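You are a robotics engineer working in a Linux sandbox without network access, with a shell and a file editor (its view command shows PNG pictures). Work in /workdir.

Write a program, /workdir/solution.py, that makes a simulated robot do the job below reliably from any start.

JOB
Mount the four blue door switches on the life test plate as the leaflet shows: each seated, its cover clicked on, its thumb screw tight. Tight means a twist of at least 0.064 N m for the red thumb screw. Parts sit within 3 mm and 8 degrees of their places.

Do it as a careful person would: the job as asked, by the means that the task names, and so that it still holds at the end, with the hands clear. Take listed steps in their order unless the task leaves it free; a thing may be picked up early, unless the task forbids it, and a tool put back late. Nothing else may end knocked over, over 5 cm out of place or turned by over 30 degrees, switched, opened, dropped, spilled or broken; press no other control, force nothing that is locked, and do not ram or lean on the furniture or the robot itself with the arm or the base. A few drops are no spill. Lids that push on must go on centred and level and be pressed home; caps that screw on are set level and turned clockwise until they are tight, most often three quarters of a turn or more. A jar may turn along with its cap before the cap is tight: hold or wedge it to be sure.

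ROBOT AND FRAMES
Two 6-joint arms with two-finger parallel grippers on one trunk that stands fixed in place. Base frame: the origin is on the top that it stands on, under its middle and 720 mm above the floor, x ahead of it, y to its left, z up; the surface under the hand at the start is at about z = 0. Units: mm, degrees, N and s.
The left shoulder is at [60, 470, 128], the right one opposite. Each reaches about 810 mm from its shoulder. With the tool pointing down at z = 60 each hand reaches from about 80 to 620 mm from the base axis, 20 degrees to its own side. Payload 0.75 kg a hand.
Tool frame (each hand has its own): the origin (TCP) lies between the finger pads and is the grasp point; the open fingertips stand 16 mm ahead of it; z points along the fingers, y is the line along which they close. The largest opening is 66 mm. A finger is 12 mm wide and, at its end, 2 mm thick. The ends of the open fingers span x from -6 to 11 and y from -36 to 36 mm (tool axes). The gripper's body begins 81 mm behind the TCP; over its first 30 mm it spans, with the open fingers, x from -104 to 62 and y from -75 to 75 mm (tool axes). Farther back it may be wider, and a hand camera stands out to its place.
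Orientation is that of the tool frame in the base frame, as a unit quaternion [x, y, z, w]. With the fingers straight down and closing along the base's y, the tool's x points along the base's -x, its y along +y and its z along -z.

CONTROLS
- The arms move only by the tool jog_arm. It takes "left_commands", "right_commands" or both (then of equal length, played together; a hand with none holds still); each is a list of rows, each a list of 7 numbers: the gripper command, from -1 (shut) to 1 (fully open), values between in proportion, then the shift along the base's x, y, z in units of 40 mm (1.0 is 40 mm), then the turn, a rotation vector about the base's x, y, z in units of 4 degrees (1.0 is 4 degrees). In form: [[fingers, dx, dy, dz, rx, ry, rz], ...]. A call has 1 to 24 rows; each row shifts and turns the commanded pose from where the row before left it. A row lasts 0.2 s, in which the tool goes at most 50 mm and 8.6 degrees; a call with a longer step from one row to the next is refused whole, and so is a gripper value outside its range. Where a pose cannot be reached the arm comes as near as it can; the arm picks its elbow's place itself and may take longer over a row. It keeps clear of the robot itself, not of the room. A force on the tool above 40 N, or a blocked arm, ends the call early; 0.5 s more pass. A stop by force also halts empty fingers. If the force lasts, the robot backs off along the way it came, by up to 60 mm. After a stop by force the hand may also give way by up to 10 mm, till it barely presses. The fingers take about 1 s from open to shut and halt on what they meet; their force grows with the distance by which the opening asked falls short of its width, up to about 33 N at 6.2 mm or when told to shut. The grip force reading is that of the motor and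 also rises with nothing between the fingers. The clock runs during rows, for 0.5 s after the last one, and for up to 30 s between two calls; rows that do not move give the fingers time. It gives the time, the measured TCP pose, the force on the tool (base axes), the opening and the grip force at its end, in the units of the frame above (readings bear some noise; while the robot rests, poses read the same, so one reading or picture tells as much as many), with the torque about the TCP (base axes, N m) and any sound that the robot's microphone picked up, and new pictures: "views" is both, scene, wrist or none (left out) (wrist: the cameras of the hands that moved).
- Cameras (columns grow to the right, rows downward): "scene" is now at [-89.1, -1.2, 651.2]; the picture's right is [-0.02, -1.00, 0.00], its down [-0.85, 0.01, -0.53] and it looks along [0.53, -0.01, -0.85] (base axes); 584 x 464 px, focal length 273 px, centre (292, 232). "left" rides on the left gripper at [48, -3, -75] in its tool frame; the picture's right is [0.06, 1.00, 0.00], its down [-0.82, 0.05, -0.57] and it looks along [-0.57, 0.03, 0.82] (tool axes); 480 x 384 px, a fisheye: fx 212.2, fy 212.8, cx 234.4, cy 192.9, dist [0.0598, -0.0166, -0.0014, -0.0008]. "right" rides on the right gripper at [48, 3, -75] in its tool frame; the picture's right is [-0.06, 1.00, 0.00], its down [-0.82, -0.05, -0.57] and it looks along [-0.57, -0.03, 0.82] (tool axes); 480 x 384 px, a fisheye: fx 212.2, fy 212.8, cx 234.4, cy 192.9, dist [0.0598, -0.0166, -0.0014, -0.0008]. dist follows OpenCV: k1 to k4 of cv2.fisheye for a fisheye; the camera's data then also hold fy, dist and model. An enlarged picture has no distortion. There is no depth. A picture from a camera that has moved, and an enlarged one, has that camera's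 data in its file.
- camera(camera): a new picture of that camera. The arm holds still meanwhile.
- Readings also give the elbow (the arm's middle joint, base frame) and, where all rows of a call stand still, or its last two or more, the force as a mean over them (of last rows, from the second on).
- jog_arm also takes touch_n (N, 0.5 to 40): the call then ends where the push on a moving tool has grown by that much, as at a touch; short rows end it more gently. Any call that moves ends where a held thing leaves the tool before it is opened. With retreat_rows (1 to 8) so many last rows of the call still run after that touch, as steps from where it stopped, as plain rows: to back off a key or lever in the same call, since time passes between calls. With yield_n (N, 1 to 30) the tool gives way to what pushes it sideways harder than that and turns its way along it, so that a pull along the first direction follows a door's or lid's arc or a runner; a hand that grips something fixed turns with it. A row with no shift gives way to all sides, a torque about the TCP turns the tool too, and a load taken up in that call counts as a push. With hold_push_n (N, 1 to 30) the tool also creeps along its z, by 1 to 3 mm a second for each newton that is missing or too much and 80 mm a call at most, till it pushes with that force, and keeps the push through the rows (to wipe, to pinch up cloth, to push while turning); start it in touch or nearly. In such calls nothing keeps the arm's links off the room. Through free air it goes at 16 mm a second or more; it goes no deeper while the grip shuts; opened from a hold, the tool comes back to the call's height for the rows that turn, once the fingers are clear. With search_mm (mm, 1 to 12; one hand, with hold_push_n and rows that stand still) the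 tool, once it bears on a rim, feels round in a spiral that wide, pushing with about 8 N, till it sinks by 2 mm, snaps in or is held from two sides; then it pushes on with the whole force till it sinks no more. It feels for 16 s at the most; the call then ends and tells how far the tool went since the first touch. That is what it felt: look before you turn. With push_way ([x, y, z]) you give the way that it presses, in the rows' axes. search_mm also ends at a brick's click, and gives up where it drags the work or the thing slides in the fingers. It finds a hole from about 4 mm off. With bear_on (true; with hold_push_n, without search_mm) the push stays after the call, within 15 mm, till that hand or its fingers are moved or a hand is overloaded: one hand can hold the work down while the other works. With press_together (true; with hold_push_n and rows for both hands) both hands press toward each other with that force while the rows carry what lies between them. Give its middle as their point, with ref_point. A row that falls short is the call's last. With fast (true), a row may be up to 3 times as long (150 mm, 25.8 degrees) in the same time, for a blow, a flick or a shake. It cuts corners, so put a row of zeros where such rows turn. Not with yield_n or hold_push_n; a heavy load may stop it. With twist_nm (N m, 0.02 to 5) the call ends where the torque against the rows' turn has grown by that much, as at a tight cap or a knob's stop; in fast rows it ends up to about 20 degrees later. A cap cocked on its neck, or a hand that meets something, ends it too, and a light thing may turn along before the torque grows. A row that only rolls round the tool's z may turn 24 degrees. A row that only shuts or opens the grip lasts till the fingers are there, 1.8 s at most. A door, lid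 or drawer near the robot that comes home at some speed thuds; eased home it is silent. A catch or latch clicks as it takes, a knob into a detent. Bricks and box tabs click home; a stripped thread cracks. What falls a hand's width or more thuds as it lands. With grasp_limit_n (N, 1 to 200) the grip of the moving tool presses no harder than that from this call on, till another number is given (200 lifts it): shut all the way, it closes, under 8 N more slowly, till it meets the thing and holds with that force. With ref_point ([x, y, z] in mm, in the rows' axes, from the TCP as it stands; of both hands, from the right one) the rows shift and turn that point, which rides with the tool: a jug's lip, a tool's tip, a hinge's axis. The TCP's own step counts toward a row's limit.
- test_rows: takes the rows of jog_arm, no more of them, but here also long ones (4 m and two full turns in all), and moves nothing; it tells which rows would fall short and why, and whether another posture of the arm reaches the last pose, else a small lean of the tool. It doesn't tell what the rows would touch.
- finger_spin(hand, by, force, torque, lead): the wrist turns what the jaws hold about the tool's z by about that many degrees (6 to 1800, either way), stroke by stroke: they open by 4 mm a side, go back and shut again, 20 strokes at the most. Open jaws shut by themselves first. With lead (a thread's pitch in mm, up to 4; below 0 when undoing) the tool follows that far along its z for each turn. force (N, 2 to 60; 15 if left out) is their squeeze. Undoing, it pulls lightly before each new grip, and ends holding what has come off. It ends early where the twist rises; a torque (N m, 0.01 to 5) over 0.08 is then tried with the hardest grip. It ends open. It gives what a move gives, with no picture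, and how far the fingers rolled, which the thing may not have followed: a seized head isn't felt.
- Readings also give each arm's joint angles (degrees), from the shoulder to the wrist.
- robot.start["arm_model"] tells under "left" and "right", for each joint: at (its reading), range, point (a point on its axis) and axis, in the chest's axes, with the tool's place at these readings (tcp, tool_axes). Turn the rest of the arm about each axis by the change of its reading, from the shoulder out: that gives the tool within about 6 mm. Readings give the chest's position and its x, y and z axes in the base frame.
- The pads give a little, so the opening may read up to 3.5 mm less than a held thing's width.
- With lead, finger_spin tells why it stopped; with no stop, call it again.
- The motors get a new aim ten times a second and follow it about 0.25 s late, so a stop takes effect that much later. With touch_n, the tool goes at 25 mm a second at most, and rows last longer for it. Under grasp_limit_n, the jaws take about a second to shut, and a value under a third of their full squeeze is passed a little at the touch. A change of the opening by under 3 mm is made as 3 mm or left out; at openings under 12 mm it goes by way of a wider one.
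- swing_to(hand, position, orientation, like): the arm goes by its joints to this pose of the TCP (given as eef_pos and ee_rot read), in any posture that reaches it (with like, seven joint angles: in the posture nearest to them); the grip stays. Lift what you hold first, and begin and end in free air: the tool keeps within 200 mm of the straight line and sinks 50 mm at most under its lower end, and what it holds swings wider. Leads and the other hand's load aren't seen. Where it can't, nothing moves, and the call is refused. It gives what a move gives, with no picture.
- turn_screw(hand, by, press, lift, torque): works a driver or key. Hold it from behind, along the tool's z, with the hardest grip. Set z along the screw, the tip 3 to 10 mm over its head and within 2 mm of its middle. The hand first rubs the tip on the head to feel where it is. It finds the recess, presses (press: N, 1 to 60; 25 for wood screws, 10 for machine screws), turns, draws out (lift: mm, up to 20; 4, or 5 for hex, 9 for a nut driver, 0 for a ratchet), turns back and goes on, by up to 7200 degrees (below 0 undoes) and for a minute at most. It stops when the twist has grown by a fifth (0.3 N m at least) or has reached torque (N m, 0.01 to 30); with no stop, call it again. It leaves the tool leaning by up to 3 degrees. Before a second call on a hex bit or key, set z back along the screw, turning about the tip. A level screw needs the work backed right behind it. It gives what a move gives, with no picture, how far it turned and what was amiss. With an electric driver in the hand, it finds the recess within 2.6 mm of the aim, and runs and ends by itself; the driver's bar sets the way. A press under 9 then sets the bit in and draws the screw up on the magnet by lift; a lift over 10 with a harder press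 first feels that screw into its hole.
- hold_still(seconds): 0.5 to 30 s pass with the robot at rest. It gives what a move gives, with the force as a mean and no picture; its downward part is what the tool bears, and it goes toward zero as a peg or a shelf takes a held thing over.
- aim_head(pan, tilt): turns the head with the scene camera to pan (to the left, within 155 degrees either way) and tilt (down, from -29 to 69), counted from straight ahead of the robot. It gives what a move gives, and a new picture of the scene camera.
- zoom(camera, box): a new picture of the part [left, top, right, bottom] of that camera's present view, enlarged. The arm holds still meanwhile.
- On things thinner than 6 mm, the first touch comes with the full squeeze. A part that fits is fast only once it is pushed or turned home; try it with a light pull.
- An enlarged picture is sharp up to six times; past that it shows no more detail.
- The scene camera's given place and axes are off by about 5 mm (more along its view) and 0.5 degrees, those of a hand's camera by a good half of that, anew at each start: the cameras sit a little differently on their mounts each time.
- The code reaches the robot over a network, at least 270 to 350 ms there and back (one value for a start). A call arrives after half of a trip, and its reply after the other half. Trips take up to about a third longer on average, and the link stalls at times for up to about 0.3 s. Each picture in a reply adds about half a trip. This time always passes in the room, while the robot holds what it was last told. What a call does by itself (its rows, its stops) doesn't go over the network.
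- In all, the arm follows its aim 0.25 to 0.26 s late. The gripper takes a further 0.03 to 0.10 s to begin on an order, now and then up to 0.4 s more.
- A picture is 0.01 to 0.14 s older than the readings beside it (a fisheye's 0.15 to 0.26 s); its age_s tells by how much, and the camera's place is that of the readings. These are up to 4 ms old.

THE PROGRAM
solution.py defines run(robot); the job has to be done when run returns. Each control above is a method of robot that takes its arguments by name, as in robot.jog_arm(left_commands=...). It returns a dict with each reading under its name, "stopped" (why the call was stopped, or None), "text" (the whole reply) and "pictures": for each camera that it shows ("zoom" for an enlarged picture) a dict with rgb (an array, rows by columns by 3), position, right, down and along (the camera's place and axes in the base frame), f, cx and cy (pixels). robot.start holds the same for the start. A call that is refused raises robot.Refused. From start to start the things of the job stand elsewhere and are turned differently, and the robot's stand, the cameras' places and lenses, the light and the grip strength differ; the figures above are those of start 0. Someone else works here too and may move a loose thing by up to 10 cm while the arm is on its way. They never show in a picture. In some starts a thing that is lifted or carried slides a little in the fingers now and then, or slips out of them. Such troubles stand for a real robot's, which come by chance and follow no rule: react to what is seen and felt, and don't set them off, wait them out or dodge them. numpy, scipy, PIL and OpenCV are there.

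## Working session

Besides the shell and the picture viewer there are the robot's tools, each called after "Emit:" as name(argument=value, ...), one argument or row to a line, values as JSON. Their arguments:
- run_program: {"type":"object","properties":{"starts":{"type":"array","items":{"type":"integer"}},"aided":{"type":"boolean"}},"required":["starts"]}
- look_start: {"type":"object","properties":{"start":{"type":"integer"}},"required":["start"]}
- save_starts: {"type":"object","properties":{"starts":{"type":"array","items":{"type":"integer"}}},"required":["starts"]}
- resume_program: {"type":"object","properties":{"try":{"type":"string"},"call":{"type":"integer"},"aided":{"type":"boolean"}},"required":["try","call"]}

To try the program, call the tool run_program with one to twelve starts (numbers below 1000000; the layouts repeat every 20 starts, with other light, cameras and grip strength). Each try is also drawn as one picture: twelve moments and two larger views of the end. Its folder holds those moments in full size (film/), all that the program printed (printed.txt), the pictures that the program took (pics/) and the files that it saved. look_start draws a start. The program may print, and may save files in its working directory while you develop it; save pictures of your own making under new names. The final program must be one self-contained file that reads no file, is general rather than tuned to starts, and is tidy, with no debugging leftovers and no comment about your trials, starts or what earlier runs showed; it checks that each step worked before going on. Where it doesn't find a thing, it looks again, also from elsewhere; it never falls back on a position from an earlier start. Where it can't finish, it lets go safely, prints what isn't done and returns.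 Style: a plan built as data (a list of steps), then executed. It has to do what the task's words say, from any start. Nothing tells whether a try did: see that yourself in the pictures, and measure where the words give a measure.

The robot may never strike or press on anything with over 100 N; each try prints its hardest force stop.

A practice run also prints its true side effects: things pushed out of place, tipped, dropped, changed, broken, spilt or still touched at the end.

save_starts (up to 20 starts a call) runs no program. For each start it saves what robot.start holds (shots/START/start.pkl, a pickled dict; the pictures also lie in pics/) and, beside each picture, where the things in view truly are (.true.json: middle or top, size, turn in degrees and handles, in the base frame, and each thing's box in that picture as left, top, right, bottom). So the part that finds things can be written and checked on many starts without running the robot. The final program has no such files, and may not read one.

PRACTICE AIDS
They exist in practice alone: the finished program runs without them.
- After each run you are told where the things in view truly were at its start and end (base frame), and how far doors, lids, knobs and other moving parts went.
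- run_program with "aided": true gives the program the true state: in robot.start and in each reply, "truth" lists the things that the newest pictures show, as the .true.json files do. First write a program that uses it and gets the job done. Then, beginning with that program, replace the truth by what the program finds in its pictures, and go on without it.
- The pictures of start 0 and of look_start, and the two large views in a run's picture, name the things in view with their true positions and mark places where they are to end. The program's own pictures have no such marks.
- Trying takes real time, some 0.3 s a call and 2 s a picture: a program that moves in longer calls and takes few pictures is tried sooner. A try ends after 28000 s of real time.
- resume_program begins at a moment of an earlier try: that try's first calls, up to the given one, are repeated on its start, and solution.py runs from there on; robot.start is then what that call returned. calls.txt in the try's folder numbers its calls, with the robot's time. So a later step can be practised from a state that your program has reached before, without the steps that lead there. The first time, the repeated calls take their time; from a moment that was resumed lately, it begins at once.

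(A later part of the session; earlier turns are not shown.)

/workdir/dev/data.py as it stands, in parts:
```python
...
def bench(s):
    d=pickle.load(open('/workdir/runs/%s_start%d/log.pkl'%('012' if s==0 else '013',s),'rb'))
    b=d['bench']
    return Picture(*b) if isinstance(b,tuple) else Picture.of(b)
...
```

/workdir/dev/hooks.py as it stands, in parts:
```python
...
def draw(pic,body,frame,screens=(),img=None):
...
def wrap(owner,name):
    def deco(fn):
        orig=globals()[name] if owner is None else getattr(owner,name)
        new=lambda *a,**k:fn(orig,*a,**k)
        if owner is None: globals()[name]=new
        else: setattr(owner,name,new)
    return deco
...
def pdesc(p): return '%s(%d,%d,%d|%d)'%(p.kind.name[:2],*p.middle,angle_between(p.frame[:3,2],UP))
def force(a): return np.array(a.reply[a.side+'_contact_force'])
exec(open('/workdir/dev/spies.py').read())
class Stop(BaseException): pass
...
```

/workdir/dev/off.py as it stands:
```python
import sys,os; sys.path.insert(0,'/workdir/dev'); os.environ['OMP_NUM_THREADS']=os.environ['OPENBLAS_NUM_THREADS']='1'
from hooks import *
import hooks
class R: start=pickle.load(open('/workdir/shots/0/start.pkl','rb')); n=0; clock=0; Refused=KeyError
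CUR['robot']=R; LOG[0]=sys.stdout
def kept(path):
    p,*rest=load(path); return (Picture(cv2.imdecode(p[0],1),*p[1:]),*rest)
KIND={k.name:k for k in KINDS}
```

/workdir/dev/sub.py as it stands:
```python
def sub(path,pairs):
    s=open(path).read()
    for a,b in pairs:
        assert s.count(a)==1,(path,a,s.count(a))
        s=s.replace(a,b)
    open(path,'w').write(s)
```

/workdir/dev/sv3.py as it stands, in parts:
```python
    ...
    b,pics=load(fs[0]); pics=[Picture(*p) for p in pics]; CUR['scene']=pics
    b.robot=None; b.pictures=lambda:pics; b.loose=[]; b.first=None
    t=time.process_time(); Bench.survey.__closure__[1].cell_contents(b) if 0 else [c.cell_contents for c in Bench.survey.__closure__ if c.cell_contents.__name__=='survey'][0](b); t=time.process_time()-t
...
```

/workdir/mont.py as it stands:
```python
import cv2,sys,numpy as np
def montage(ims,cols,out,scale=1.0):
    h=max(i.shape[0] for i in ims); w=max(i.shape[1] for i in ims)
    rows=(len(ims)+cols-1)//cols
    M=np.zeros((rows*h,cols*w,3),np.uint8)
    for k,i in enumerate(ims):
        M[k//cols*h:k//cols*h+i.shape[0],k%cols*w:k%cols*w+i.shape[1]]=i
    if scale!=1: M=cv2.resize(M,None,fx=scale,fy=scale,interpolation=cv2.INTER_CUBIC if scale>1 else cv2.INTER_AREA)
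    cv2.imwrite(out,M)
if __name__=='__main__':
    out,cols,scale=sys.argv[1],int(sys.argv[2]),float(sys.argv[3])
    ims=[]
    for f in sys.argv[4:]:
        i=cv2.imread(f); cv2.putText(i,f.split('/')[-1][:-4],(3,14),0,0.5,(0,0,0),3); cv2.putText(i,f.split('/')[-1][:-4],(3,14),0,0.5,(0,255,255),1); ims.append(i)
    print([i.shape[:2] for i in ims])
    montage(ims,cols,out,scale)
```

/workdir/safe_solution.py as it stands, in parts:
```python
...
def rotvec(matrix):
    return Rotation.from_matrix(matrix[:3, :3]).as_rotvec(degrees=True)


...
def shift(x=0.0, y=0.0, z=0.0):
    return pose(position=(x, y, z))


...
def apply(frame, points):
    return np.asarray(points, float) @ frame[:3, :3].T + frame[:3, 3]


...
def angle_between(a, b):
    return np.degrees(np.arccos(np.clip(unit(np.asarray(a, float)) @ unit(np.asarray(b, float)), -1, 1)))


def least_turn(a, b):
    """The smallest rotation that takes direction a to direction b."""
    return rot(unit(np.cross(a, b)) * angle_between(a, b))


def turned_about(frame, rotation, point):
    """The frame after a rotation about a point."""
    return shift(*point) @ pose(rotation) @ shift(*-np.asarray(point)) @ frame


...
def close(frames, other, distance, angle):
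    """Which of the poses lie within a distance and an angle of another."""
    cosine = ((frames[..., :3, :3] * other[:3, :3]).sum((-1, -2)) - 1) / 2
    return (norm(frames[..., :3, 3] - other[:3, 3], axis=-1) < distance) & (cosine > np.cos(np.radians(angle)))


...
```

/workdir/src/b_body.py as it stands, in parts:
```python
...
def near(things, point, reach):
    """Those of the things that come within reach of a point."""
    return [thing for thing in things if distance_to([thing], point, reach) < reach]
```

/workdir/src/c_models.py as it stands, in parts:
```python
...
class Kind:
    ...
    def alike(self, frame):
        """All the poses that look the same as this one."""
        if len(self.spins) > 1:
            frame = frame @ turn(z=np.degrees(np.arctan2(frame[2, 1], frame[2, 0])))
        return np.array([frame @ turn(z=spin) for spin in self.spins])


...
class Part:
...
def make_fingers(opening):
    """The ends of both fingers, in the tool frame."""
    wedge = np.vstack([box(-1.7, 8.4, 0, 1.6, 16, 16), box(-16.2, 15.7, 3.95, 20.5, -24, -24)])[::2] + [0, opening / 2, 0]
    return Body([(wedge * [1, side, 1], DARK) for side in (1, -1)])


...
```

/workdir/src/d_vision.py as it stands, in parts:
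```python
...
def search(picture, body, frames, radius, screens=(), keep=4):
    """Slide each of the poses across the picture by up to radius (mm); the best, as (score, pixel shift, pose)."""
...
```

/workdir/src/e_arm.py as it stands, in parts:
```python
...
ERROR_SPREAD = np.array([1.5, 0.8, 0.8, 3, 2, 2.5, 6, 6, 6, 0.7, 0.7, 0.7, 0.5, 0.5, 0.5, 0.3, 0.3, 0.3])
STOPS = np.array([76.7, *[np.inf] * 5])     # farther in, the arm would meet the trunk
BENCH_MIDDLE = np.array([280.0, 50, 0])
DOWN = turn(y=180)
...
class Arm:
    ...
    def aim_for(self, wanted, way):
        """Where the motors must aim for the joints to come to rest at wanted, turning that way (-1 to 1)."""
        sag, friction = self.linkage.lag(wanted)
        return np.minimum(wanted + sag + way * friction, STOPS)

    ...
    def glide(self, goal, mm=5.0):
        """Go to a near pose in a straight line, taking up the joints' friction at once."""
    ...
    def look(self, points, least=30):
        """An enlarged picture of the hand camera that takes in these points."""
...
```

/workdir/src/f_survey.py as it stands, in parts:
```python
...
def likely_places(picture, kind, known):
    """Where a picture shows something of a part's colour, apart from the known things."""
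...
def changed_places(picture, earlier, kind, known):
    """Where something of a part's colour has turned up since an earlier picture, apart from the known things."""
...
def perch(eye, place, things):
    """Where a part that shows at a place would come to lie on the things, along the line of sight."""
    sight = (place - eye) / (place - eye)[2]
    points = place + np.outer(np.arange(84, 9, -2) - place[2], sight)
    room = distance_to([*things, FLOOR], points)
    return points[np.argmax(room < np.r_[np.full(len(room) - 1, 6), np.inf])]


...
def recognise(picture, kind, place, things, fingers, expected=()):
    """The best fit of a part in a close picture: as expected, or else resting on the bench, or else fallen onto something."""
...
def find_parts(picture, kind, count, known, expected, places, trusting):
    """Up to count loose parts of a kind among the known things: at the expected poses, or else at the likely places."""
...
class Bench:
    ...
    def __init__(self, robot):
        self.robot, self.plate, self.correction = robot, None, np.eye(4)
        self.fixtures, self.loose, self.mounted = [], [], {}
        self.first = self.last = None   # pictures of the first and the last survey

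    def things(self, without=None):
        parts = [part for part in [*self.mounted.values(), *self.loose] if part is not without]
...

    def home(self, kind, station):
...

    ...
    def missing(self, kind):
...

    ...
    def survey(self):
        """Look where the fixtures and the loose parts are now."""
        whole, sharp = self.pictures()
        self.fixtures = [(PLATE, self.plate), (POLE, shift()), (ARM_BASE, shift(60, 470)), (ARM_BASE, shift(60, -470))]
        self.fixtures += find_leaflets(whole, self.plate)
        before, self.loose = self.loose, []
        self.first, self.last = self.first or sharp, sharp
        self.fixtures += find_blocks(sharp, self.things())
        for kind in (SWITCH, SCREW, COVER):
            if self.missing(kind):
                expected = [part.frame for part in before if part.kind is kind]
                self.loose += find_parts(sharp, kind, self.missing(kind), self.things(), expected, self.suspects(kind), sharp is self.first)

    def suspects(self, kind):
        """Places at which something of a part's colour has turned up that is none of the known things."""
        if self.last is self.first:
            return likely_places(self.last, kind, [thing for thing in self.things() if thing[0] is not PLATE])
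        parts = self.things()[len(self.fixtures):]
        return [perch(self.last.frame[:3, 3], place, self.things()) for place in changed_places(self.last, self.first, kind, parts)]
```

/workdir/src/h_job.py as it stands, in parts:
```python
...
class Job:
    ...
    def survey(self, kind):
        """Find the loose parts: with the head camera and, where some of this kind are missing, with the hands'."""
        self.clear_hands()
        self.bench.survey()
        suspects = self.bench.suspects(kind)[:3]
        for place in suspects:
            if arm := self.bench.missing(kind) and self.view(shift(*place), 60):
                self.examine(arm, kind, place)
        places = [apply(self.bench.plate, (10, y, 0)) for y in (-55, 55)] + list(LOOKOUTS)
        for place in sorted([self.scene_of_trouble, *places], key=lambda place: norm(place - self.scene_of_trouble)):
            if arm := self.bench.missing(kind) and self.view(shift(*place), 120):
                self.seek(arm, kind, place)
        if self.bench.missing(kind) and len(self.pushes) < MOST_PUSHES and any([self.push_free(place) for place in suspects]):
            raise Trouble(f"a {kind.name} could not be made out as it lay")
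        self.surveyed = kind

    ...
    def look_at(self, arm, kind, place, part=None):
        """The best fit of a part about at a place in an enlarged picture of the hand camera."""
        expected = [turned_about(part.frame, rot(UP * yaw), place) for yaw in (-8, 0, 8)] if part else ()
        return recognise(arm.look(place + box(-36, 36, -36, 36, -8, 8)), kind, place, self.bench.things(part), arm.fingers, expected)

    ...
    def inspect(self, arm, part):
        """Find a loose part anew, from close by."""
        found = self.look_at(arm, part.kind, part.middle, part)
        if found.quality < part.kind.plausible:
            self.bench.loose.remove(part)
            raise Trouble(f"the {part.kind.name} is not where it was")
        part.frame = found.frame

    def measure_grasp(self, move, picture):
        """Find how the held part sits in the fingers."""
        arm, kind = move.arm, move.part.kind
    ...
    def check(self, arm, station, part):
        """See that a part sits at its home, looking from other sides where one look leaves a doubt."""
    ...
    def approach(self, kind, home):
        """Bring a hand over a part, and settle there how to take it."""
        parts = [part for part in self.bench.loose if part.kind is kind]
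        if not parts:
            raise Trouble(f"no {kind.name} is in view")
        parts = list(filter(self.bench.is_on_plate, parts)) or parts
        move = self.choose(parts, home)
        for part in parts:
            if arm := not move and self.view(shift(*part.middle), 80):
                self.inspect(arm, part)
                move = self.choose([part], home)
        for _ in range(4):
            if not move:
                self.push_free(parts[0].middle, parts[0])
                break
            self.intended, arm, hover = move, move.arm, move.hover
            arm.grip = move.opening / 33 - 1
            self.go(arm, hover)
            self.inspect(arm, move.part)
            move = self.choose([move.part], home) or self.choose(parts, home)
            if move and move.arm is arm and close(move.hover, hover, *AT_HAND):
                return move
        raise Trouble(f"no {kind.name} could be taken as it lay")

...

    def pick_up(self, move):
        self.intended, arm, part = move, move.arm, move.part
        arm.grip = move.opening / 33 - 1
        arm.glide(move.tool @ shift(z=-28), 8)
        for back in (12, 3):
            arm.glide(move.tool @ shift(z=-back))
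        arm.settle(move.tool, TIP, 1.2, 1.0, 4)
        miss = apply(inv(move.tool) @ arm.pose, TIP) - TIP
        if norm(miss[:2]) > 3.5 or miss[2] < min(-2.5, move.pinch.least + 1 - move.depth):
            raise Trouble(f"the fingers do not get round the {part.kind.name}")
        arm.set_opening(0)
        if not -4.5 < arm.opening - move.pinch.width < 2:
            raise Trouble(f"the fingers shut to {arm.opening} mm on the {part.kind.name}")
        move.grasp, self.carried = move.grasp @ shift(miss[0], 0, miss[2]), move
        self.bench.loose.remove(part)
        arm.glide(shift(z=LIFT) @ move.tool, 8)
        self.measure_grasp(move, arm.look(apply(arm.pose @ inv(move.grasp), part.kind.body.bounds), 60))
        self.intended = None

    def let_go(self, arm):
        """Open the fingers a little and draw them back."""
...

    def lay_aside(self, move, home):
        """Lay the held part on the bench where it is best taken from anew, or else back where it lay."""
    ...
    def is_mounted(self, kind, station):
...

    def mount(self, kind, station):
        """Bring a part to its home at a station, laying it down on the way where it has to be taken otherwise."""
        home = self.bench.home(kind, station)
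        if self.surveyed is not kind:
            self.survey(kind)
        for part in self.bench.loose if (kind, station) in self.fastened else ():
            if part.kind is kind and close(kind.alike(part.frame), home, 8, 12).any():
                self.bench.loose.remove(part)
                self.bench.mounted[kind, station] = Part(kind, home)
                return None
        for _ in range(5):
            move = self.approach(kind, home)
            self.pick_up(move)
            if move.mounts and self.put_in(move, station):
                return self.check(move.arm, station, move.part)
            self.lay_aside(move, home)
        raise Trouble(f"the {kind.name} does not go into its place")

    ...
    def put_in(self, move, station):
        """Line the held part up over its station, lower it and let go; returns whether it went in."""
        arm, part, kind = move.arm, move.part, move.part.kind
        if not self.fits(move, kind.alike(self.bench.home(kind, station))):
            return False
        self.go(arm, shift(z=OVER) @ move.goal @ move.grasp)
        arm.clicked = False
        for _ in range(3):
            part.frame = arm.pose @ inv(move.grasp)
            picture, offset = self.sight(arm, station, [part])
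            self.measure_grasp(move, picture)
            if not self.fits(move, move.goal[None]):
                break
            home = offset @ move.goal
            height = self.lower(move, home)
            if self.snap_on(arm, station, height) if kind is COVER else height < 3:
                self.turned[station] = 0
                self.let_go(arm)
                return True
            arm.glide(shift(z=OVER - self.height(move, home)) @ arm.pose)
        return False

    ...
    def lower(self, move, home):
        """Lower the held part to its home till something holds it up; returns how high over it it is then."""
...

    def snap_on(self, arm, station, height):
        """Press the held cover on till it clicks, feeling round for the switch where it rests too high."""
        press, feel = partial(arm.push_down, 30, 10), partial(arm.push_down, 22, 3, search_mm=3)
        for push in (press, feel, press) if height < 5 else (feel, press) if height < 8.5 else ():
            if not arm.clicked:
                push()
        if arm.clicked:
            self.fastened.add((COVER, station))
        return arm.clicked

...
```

```bash
cd /workdir; cat > /tmp/e.py <<'EOF'
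import sys; sys.path.insert(0,'/workdir/dev')
from sub import sub
sub('/workdir/src/e_arm.py',[
("""STOPS = np.array([76.7, *[np.inf] * 5])     # farther in, the arm would meet the trunk
""","""STOPS = np.array([[-174, -103, 3, -174, -104, -174],        # the ends of the joints' ranges;
                  [76.7, 69, 177, 174, 125, 174]])          # farther in, the first would take the arm into the trunk
"""),
("np.minimum(wanted + sag + way * friction, STOPS)","np.clip(wanted + sag + way * friction, *STOPS)")])
sub('/workdir/src/f_survey.py',[
("""        self.first = self.last = None   # pictures of the first and the last survey
""","""        self.last = None    # the picture of the last survey
        self.outsets = {}   # those from when work on each kind of part began, with the parts mounted by then
"""),
("""        before, self.loose = self.loose, []
        self.first, self.last = self.first or sharp, sharp
""","""        before, self.loose, self.last = self.loose, [], sharp
"""),
("""                self.loose += find_parts(sharp, kind, self.missing(kind), self.things(), expected, self.suspects(kind), sharp is self.first)

    def suspects(self, kind):
        \"\"\"Places at which something of a part's colour has turned up that is none of the known things.\"\"\"
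        if self.last is self.first:
            return likely_places(self.last, kind, [thing for thing in self.things() if thing[0] is not PLATE])
        parts = self.things()[len(self.fixtures):]
        return [perch(self.last.frame[:3, 3], place, self.things()) for place in changed_places(self.last, self.first, kind, parts)]
""","""                places = self.newcomers(kind) + likely_places(sharp, kind, [thing for thing in self.things() if thing[0] is not PLATE])
                self.loose += find_parts(sharp, kind, self.missing(kind), self.things(), expected, places, not self.outsets)

    def begin(self, kind):
        self.outsets.setdefault(kind, (self.last, set(self.mounted.values())))

    def newcomers(self, kind):
        \"\"\"Places at which something of a part's colour has turned up since the last outset that is none of the known parts.\"\"\"
        if not self.outsets:
            return []
        earlier, mounted = [*self.outsets.values()][-1]
        moved = [(part.kind.body, part.frame) for part in [*self.mounted.values(), *self.loose] if part not in mounted]
        return [perch(self.last.frame[:3, 3], place, self.things()) for place in changed_places(self.last, earlier, kind, moved)]
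""")])
sub('/workdir/src/h_job.py',[
("""        suspects = self.bench.suspects(kind)[:3]
""","""        suspects = self.bench.newcomers(kind)[:3]
        self.bench.begin(kind)
"""),
("""        expected = [turned_about(part.frame, rot(UP * yaw), place) for yaw in (-8, 0, 8)] if part else ()
        return recognise(""","""        homes = [self.bench.home(kind, station) for station in STATIONS if not self.is_mounted(kind, station)]
        expected = [turned_about(part.frame, rot(UP * yaw), place) for yaw in (-8, 0, 8)] if part else [
            home for home in homes if norm(apply(home, kind.body.middle) - place) < 26]
        return recognise("""),
("""    def pick_up(self, move):
        self.intended""","""    def take_hold(self, move):
        self.intended"""),
("""        self.bench.loose.remove(part)
        arm.glide(shift(z=LIFT) @ move.tool, 8)
        self.measure_grasp(move, arm.look(apply(arm.pose @ inv(move.grasp), part.kind.body.bounds), 60))
""","""        self.bench.loose.remove(part)

    def lift(self, move):
        move.arm.glide(shift(z=LIFT) @ move.tool, 8)
        self.measure_grasp(move, move.arm.look(apply(move.arm.pose @ inv(move.grasp), move.part.kind.body.bounds), 60))
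"""),
("""        arm.grip = move.opening / 33 - 1
        arm.glide(move.tool @ shift(z=-28), 8)
""","""        arm.grip, arm.clicked = move.opening / 33 - 1, False
        arm.glide(move.tool @ shift(z=-28), 8)
"""),
("""            self.pick_up(move)
            if move.mounts and self.put_in(move, station):
                return self.check(move.arm, station, move.part)
            self.lay_aside(move, home)
""","""            self.take_hold(move)
            if not (close(kind.alike(move.part.frame), home, 3.5, 6).any() and self.seat(move, station, 0)):
                self.lift(move)
                if not (move.mounts and self.put_in(move, station)):
                    self.lay_aside(move, home)
                    continue
            return self.check(move.arm, station, move.part)
"""),
("""            height = self.lower(move, home)
            if self.snap_on(arm, station, height) if kind is COVER else height < 3:
                self.turned[station] = 0
                self.let_go(arm)
                return True
""","""            if self.seat(move, station, self.lower(move, home)):
                return True
"""),
("""    def snap_on(self, arm, station, height):
""","""    def seat(self, move, station, height):
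        \"\"\"Let go of the held part, so high over its home, if it is in; returns whether it was.\"\"\"
        seated = self.snap_on(move.arm, station, height) if move.part.kind is COVER else height < 3
        if seated:
            self.intended, self.turned[station] = None, 0
            self.let_go(move.arm)
        return seated

    def snap_on(self, arm, station, height):
"""),
])
EOF
python3 /tmp/e.py; grep -n "clicked" src/*.py; grep -n "suspects\|\.first\|pick_up" src/*.py dev/spies.py dev/sim_plan.py dev/sim_rare.py
```

```text
src/e_arm.py:77:        self.lens, self.grip, self.holding, self.clicked = robot.start["pictures"][side], 1.0, False, False
src/e_arm.py:90:        self.clicked |= any(line.startswith("heard") and "snap" in line for line in reply.get("text", "").splitlines())
src/h_job.py:30:        self.fastened = set()   # parts that have clicked on or taken their thread, and must not be lifted again
src/h_job.py:262:        arm.grip, arm.clicked = move.opening / 33 - 1, False
src/h_job.py:340:        arm.clicked = False
src/h_job.py:380:            if not arm.clicked:
src/h_job.py:382:        if arm.clicked:
src/h_job.py:384:        return arm.clicked
src/h_job.py:85:        suspects = self.bench.newcomers(kind)[:3]
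src/h_job.py:87:        for place in suspects:
src/h_job.py:94:        if self.bench.missing(kind) and len(self.pushes) < MOST_PUSHES and any([self.push_free(place) for place in suspects]):
dev/spies.py:122:@wrap(Bench,'suspects')
dev/spies.py:125:    if b.missing(kind) and b.last is not b.first and sys._getframe(2).f_code.co_filename.endswith('h_job.py'): log('  suspects',kind.name,[tuple(apply(inv(b.plate),p).round().astype(int).tolist()) for p in r])
```

```bash
cd /workdir; sed -n 515,547p runs/038_start58/dev.txt | cut -c1-260; cat /tmp/bash_jobs.1000/b59f8eb741a2/stdout
```

```text
 484  924.4 TROUBLE click on the cover at FL : the cover is not where it was
 484  924.4 recover
 485  928.3       anchor left moved [ 0.1 -0.0 -0.3] [-0.0 -0.0  0.1] F [0.3 0.5 0.5] [ 0.2  0.1 -0.7]
 486  929.4       anchor right moved [-0.1 -1.2 -0.5] [-0.1  0.2 -0.2] F [-1.3 -0.3  0.1] [ 0.0 -0.9 -0.8]
 487  931.7       glide z105.0 err [ 0.6 -0.8 -0.4] F [ 0.4 -0.1 -0.5] open 59.4
 489  938.7       anchor right moved [-1.2 -0.5  0.1] [-0.0  0.5 -0.3] F [ 1.0  0.8 -0.4] [ 0.1  0.3 -0.2]
 489  938.7     travel right 2 to [ 259.8 -467.6  221.6] err [-1.0 -0.2 -1.3] 7.0s
 489  938.7 ===== 11 click on the cover at FL cpu 134
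 496  938.7 survey 9.0s missing [0, 0, 0] sc(519,-113,9|90) sc(226,129,8|89) sc(305,-135,8|84) sc(349,-86,9|89) co(375,-184,12|74) fixtures 9
 496  938.7   choose 1 r co(375,-184) p1 o59 t24 q[ 31  15 116  36  41 102]->S(210,-50) t50 c24.8 1.0s
 498  959.8       anchor right moved [2.4 1.5 0.5] [ 0.2 -0.1 -0.1] F [-2.2 -2.1 -0.2] [-2.4 -0.9  0.9]
 498  959.8     travel right 1 to [ 374.9 -206.0   64.2] err [-0.7  1.1  0.4] 21.1s
 499  959.8   inspect co(390,-185,11|89) q0.60 (0.23 0.23 0.01 0.00 0.32 0.21 0.64 0.17 0.17 0.18 0.64) moved [15.0 -0.6 -1.5] [  0.6  24.1 178.3] 1.9s low -0.0
 499  959.8   choose 1 r co(390,-185) p1 o66 t49 q[ 53  49  66 -26 106 150]->S(235,-50) t40 c13.7 0.3s
 501  968.6       anchor right moved [ 0.0 -0.1 -1.0] [ 0.1 -0.0  0.1] F [-0.3 -0.9  0.8] [0.4 1.3 0.6]
 501  968.6     travel right 3 to [ 388.0 -146.5   49.0] err [-2.0  2.7  0.5] 8.8s
 502  968.6   inspect co(370,-188,10|161) q0.43 (0.00 0.00 0.00 0.00 0.00 0.00 0.00 0.00 0.17 0.64 0.17) moved [-19.7  -3.7  -0.5] [-62.5  61.3 -43.6] 1.5s low 4.3
 502  968.6 TROUBLE click on the cover at FL : the cover is not where it was
 502  968.6 recover
 503  971.7       anchor left moved [-0.4  0.0  0.5] [-0.0 -0.0  0.0] F [ 0.2  0.1 -0.7] [-0.1  0.5  0.3]
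 504  972.8       anchor right moved [ 0.1 -1.5  0.6] [-0.2  0.0 -0.1] F [0.4 1.3 0.6] [-1.9 -3.0 -0.3]
 505  975.0     said jog_arm ['right hand out of reach, approached as far as the arm can: row 7 (row 7: joint 5 at its end (1 is at the shoulder); short by 9.0 mm and 0.0 degrees)']
 506  976.1       anchor right moved [0.1 0.2 0.5] [-0.0 -0.0 -0.0] F [-3.2 -3.8 -1.1] [ 0.4  1.4 -0.6]
 506  976.1       glide z78.4 err [-2.0 -6.6 -3.5] F [ 0.4  1.4 -0.6] open 65.5
 506  976.1 TROUBLE free the hands : the right arm was held up (out of reach)
 506  976.1 recover
 507  977.2       anchor left moved [ 0.1 -0.0 -0.1] [ 0.0  0.0 -0.0] F [-0.1  0.5  0.3] [-0.4  0.0 -0.3]
 508  978.2       anchor right moved [-0.2 -0.1  0.4] [ 0.1 -0.1  0.0] F [ 0.4  1.4 -0.6] [ 1.0  1.5 -0.3]
 509  979.5     said jog_arm ['right hand out of reach, approached as far as the arm can: row 2 (row 2: joint 5 at its end (1 is at the shoulder); short by 6.0 mm and 0.0 degrees)']
 510  980.6       anchor right moved [-0.3 -0.3 -1.3] [-0.1  0.1  0.0] F [-2.7 -4.1 -0.3] [ 2.8  3.7 -0.4]
 510  980.6       glide z104.7 err [ -0.2 -33.7 -29.0] F [ 2.8  3.7 -0.4] open 65.5
 510  980.6 TROUBLE free the hands : the right arm was held up (out of reach)
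 510  980.6 recover
```

```bash
cd /workdir; python3 - <<'EOF'
import sys; sys.path.insert(0,'/workdir/dev')
from sub import sub
sub('/workdir/dev/spies.py',[("@wrap(Bench,'suspects')","@wrap(Bench,'newcomers')"),("b.missing(kind) and b.last is not b.first and sys","b.missing(kind) and sys")])
sub('/workdir/dev/sv3.py',[("b.first=None","b.outsets={}")])
EOF
cat /tmp/bash_jobs.1000/b59f8eb741a2/stdout; for f in runs/03[48]_*/dev.txt; do grep -hE "^ *[0-9]+ +[0-9.]+ +(seek|inspect) co" $f; done | awk '{for(i=1;i<=NF;i++) if($i ~ /^[0-9.]+s$/){t=$i; sub("s","",t); s[$3]+=t; n[$3]++}} END{for(k in s) print k,n[k],s[k]}'
```

```text
seek 96 1094.6
inspect 245 786.1
```

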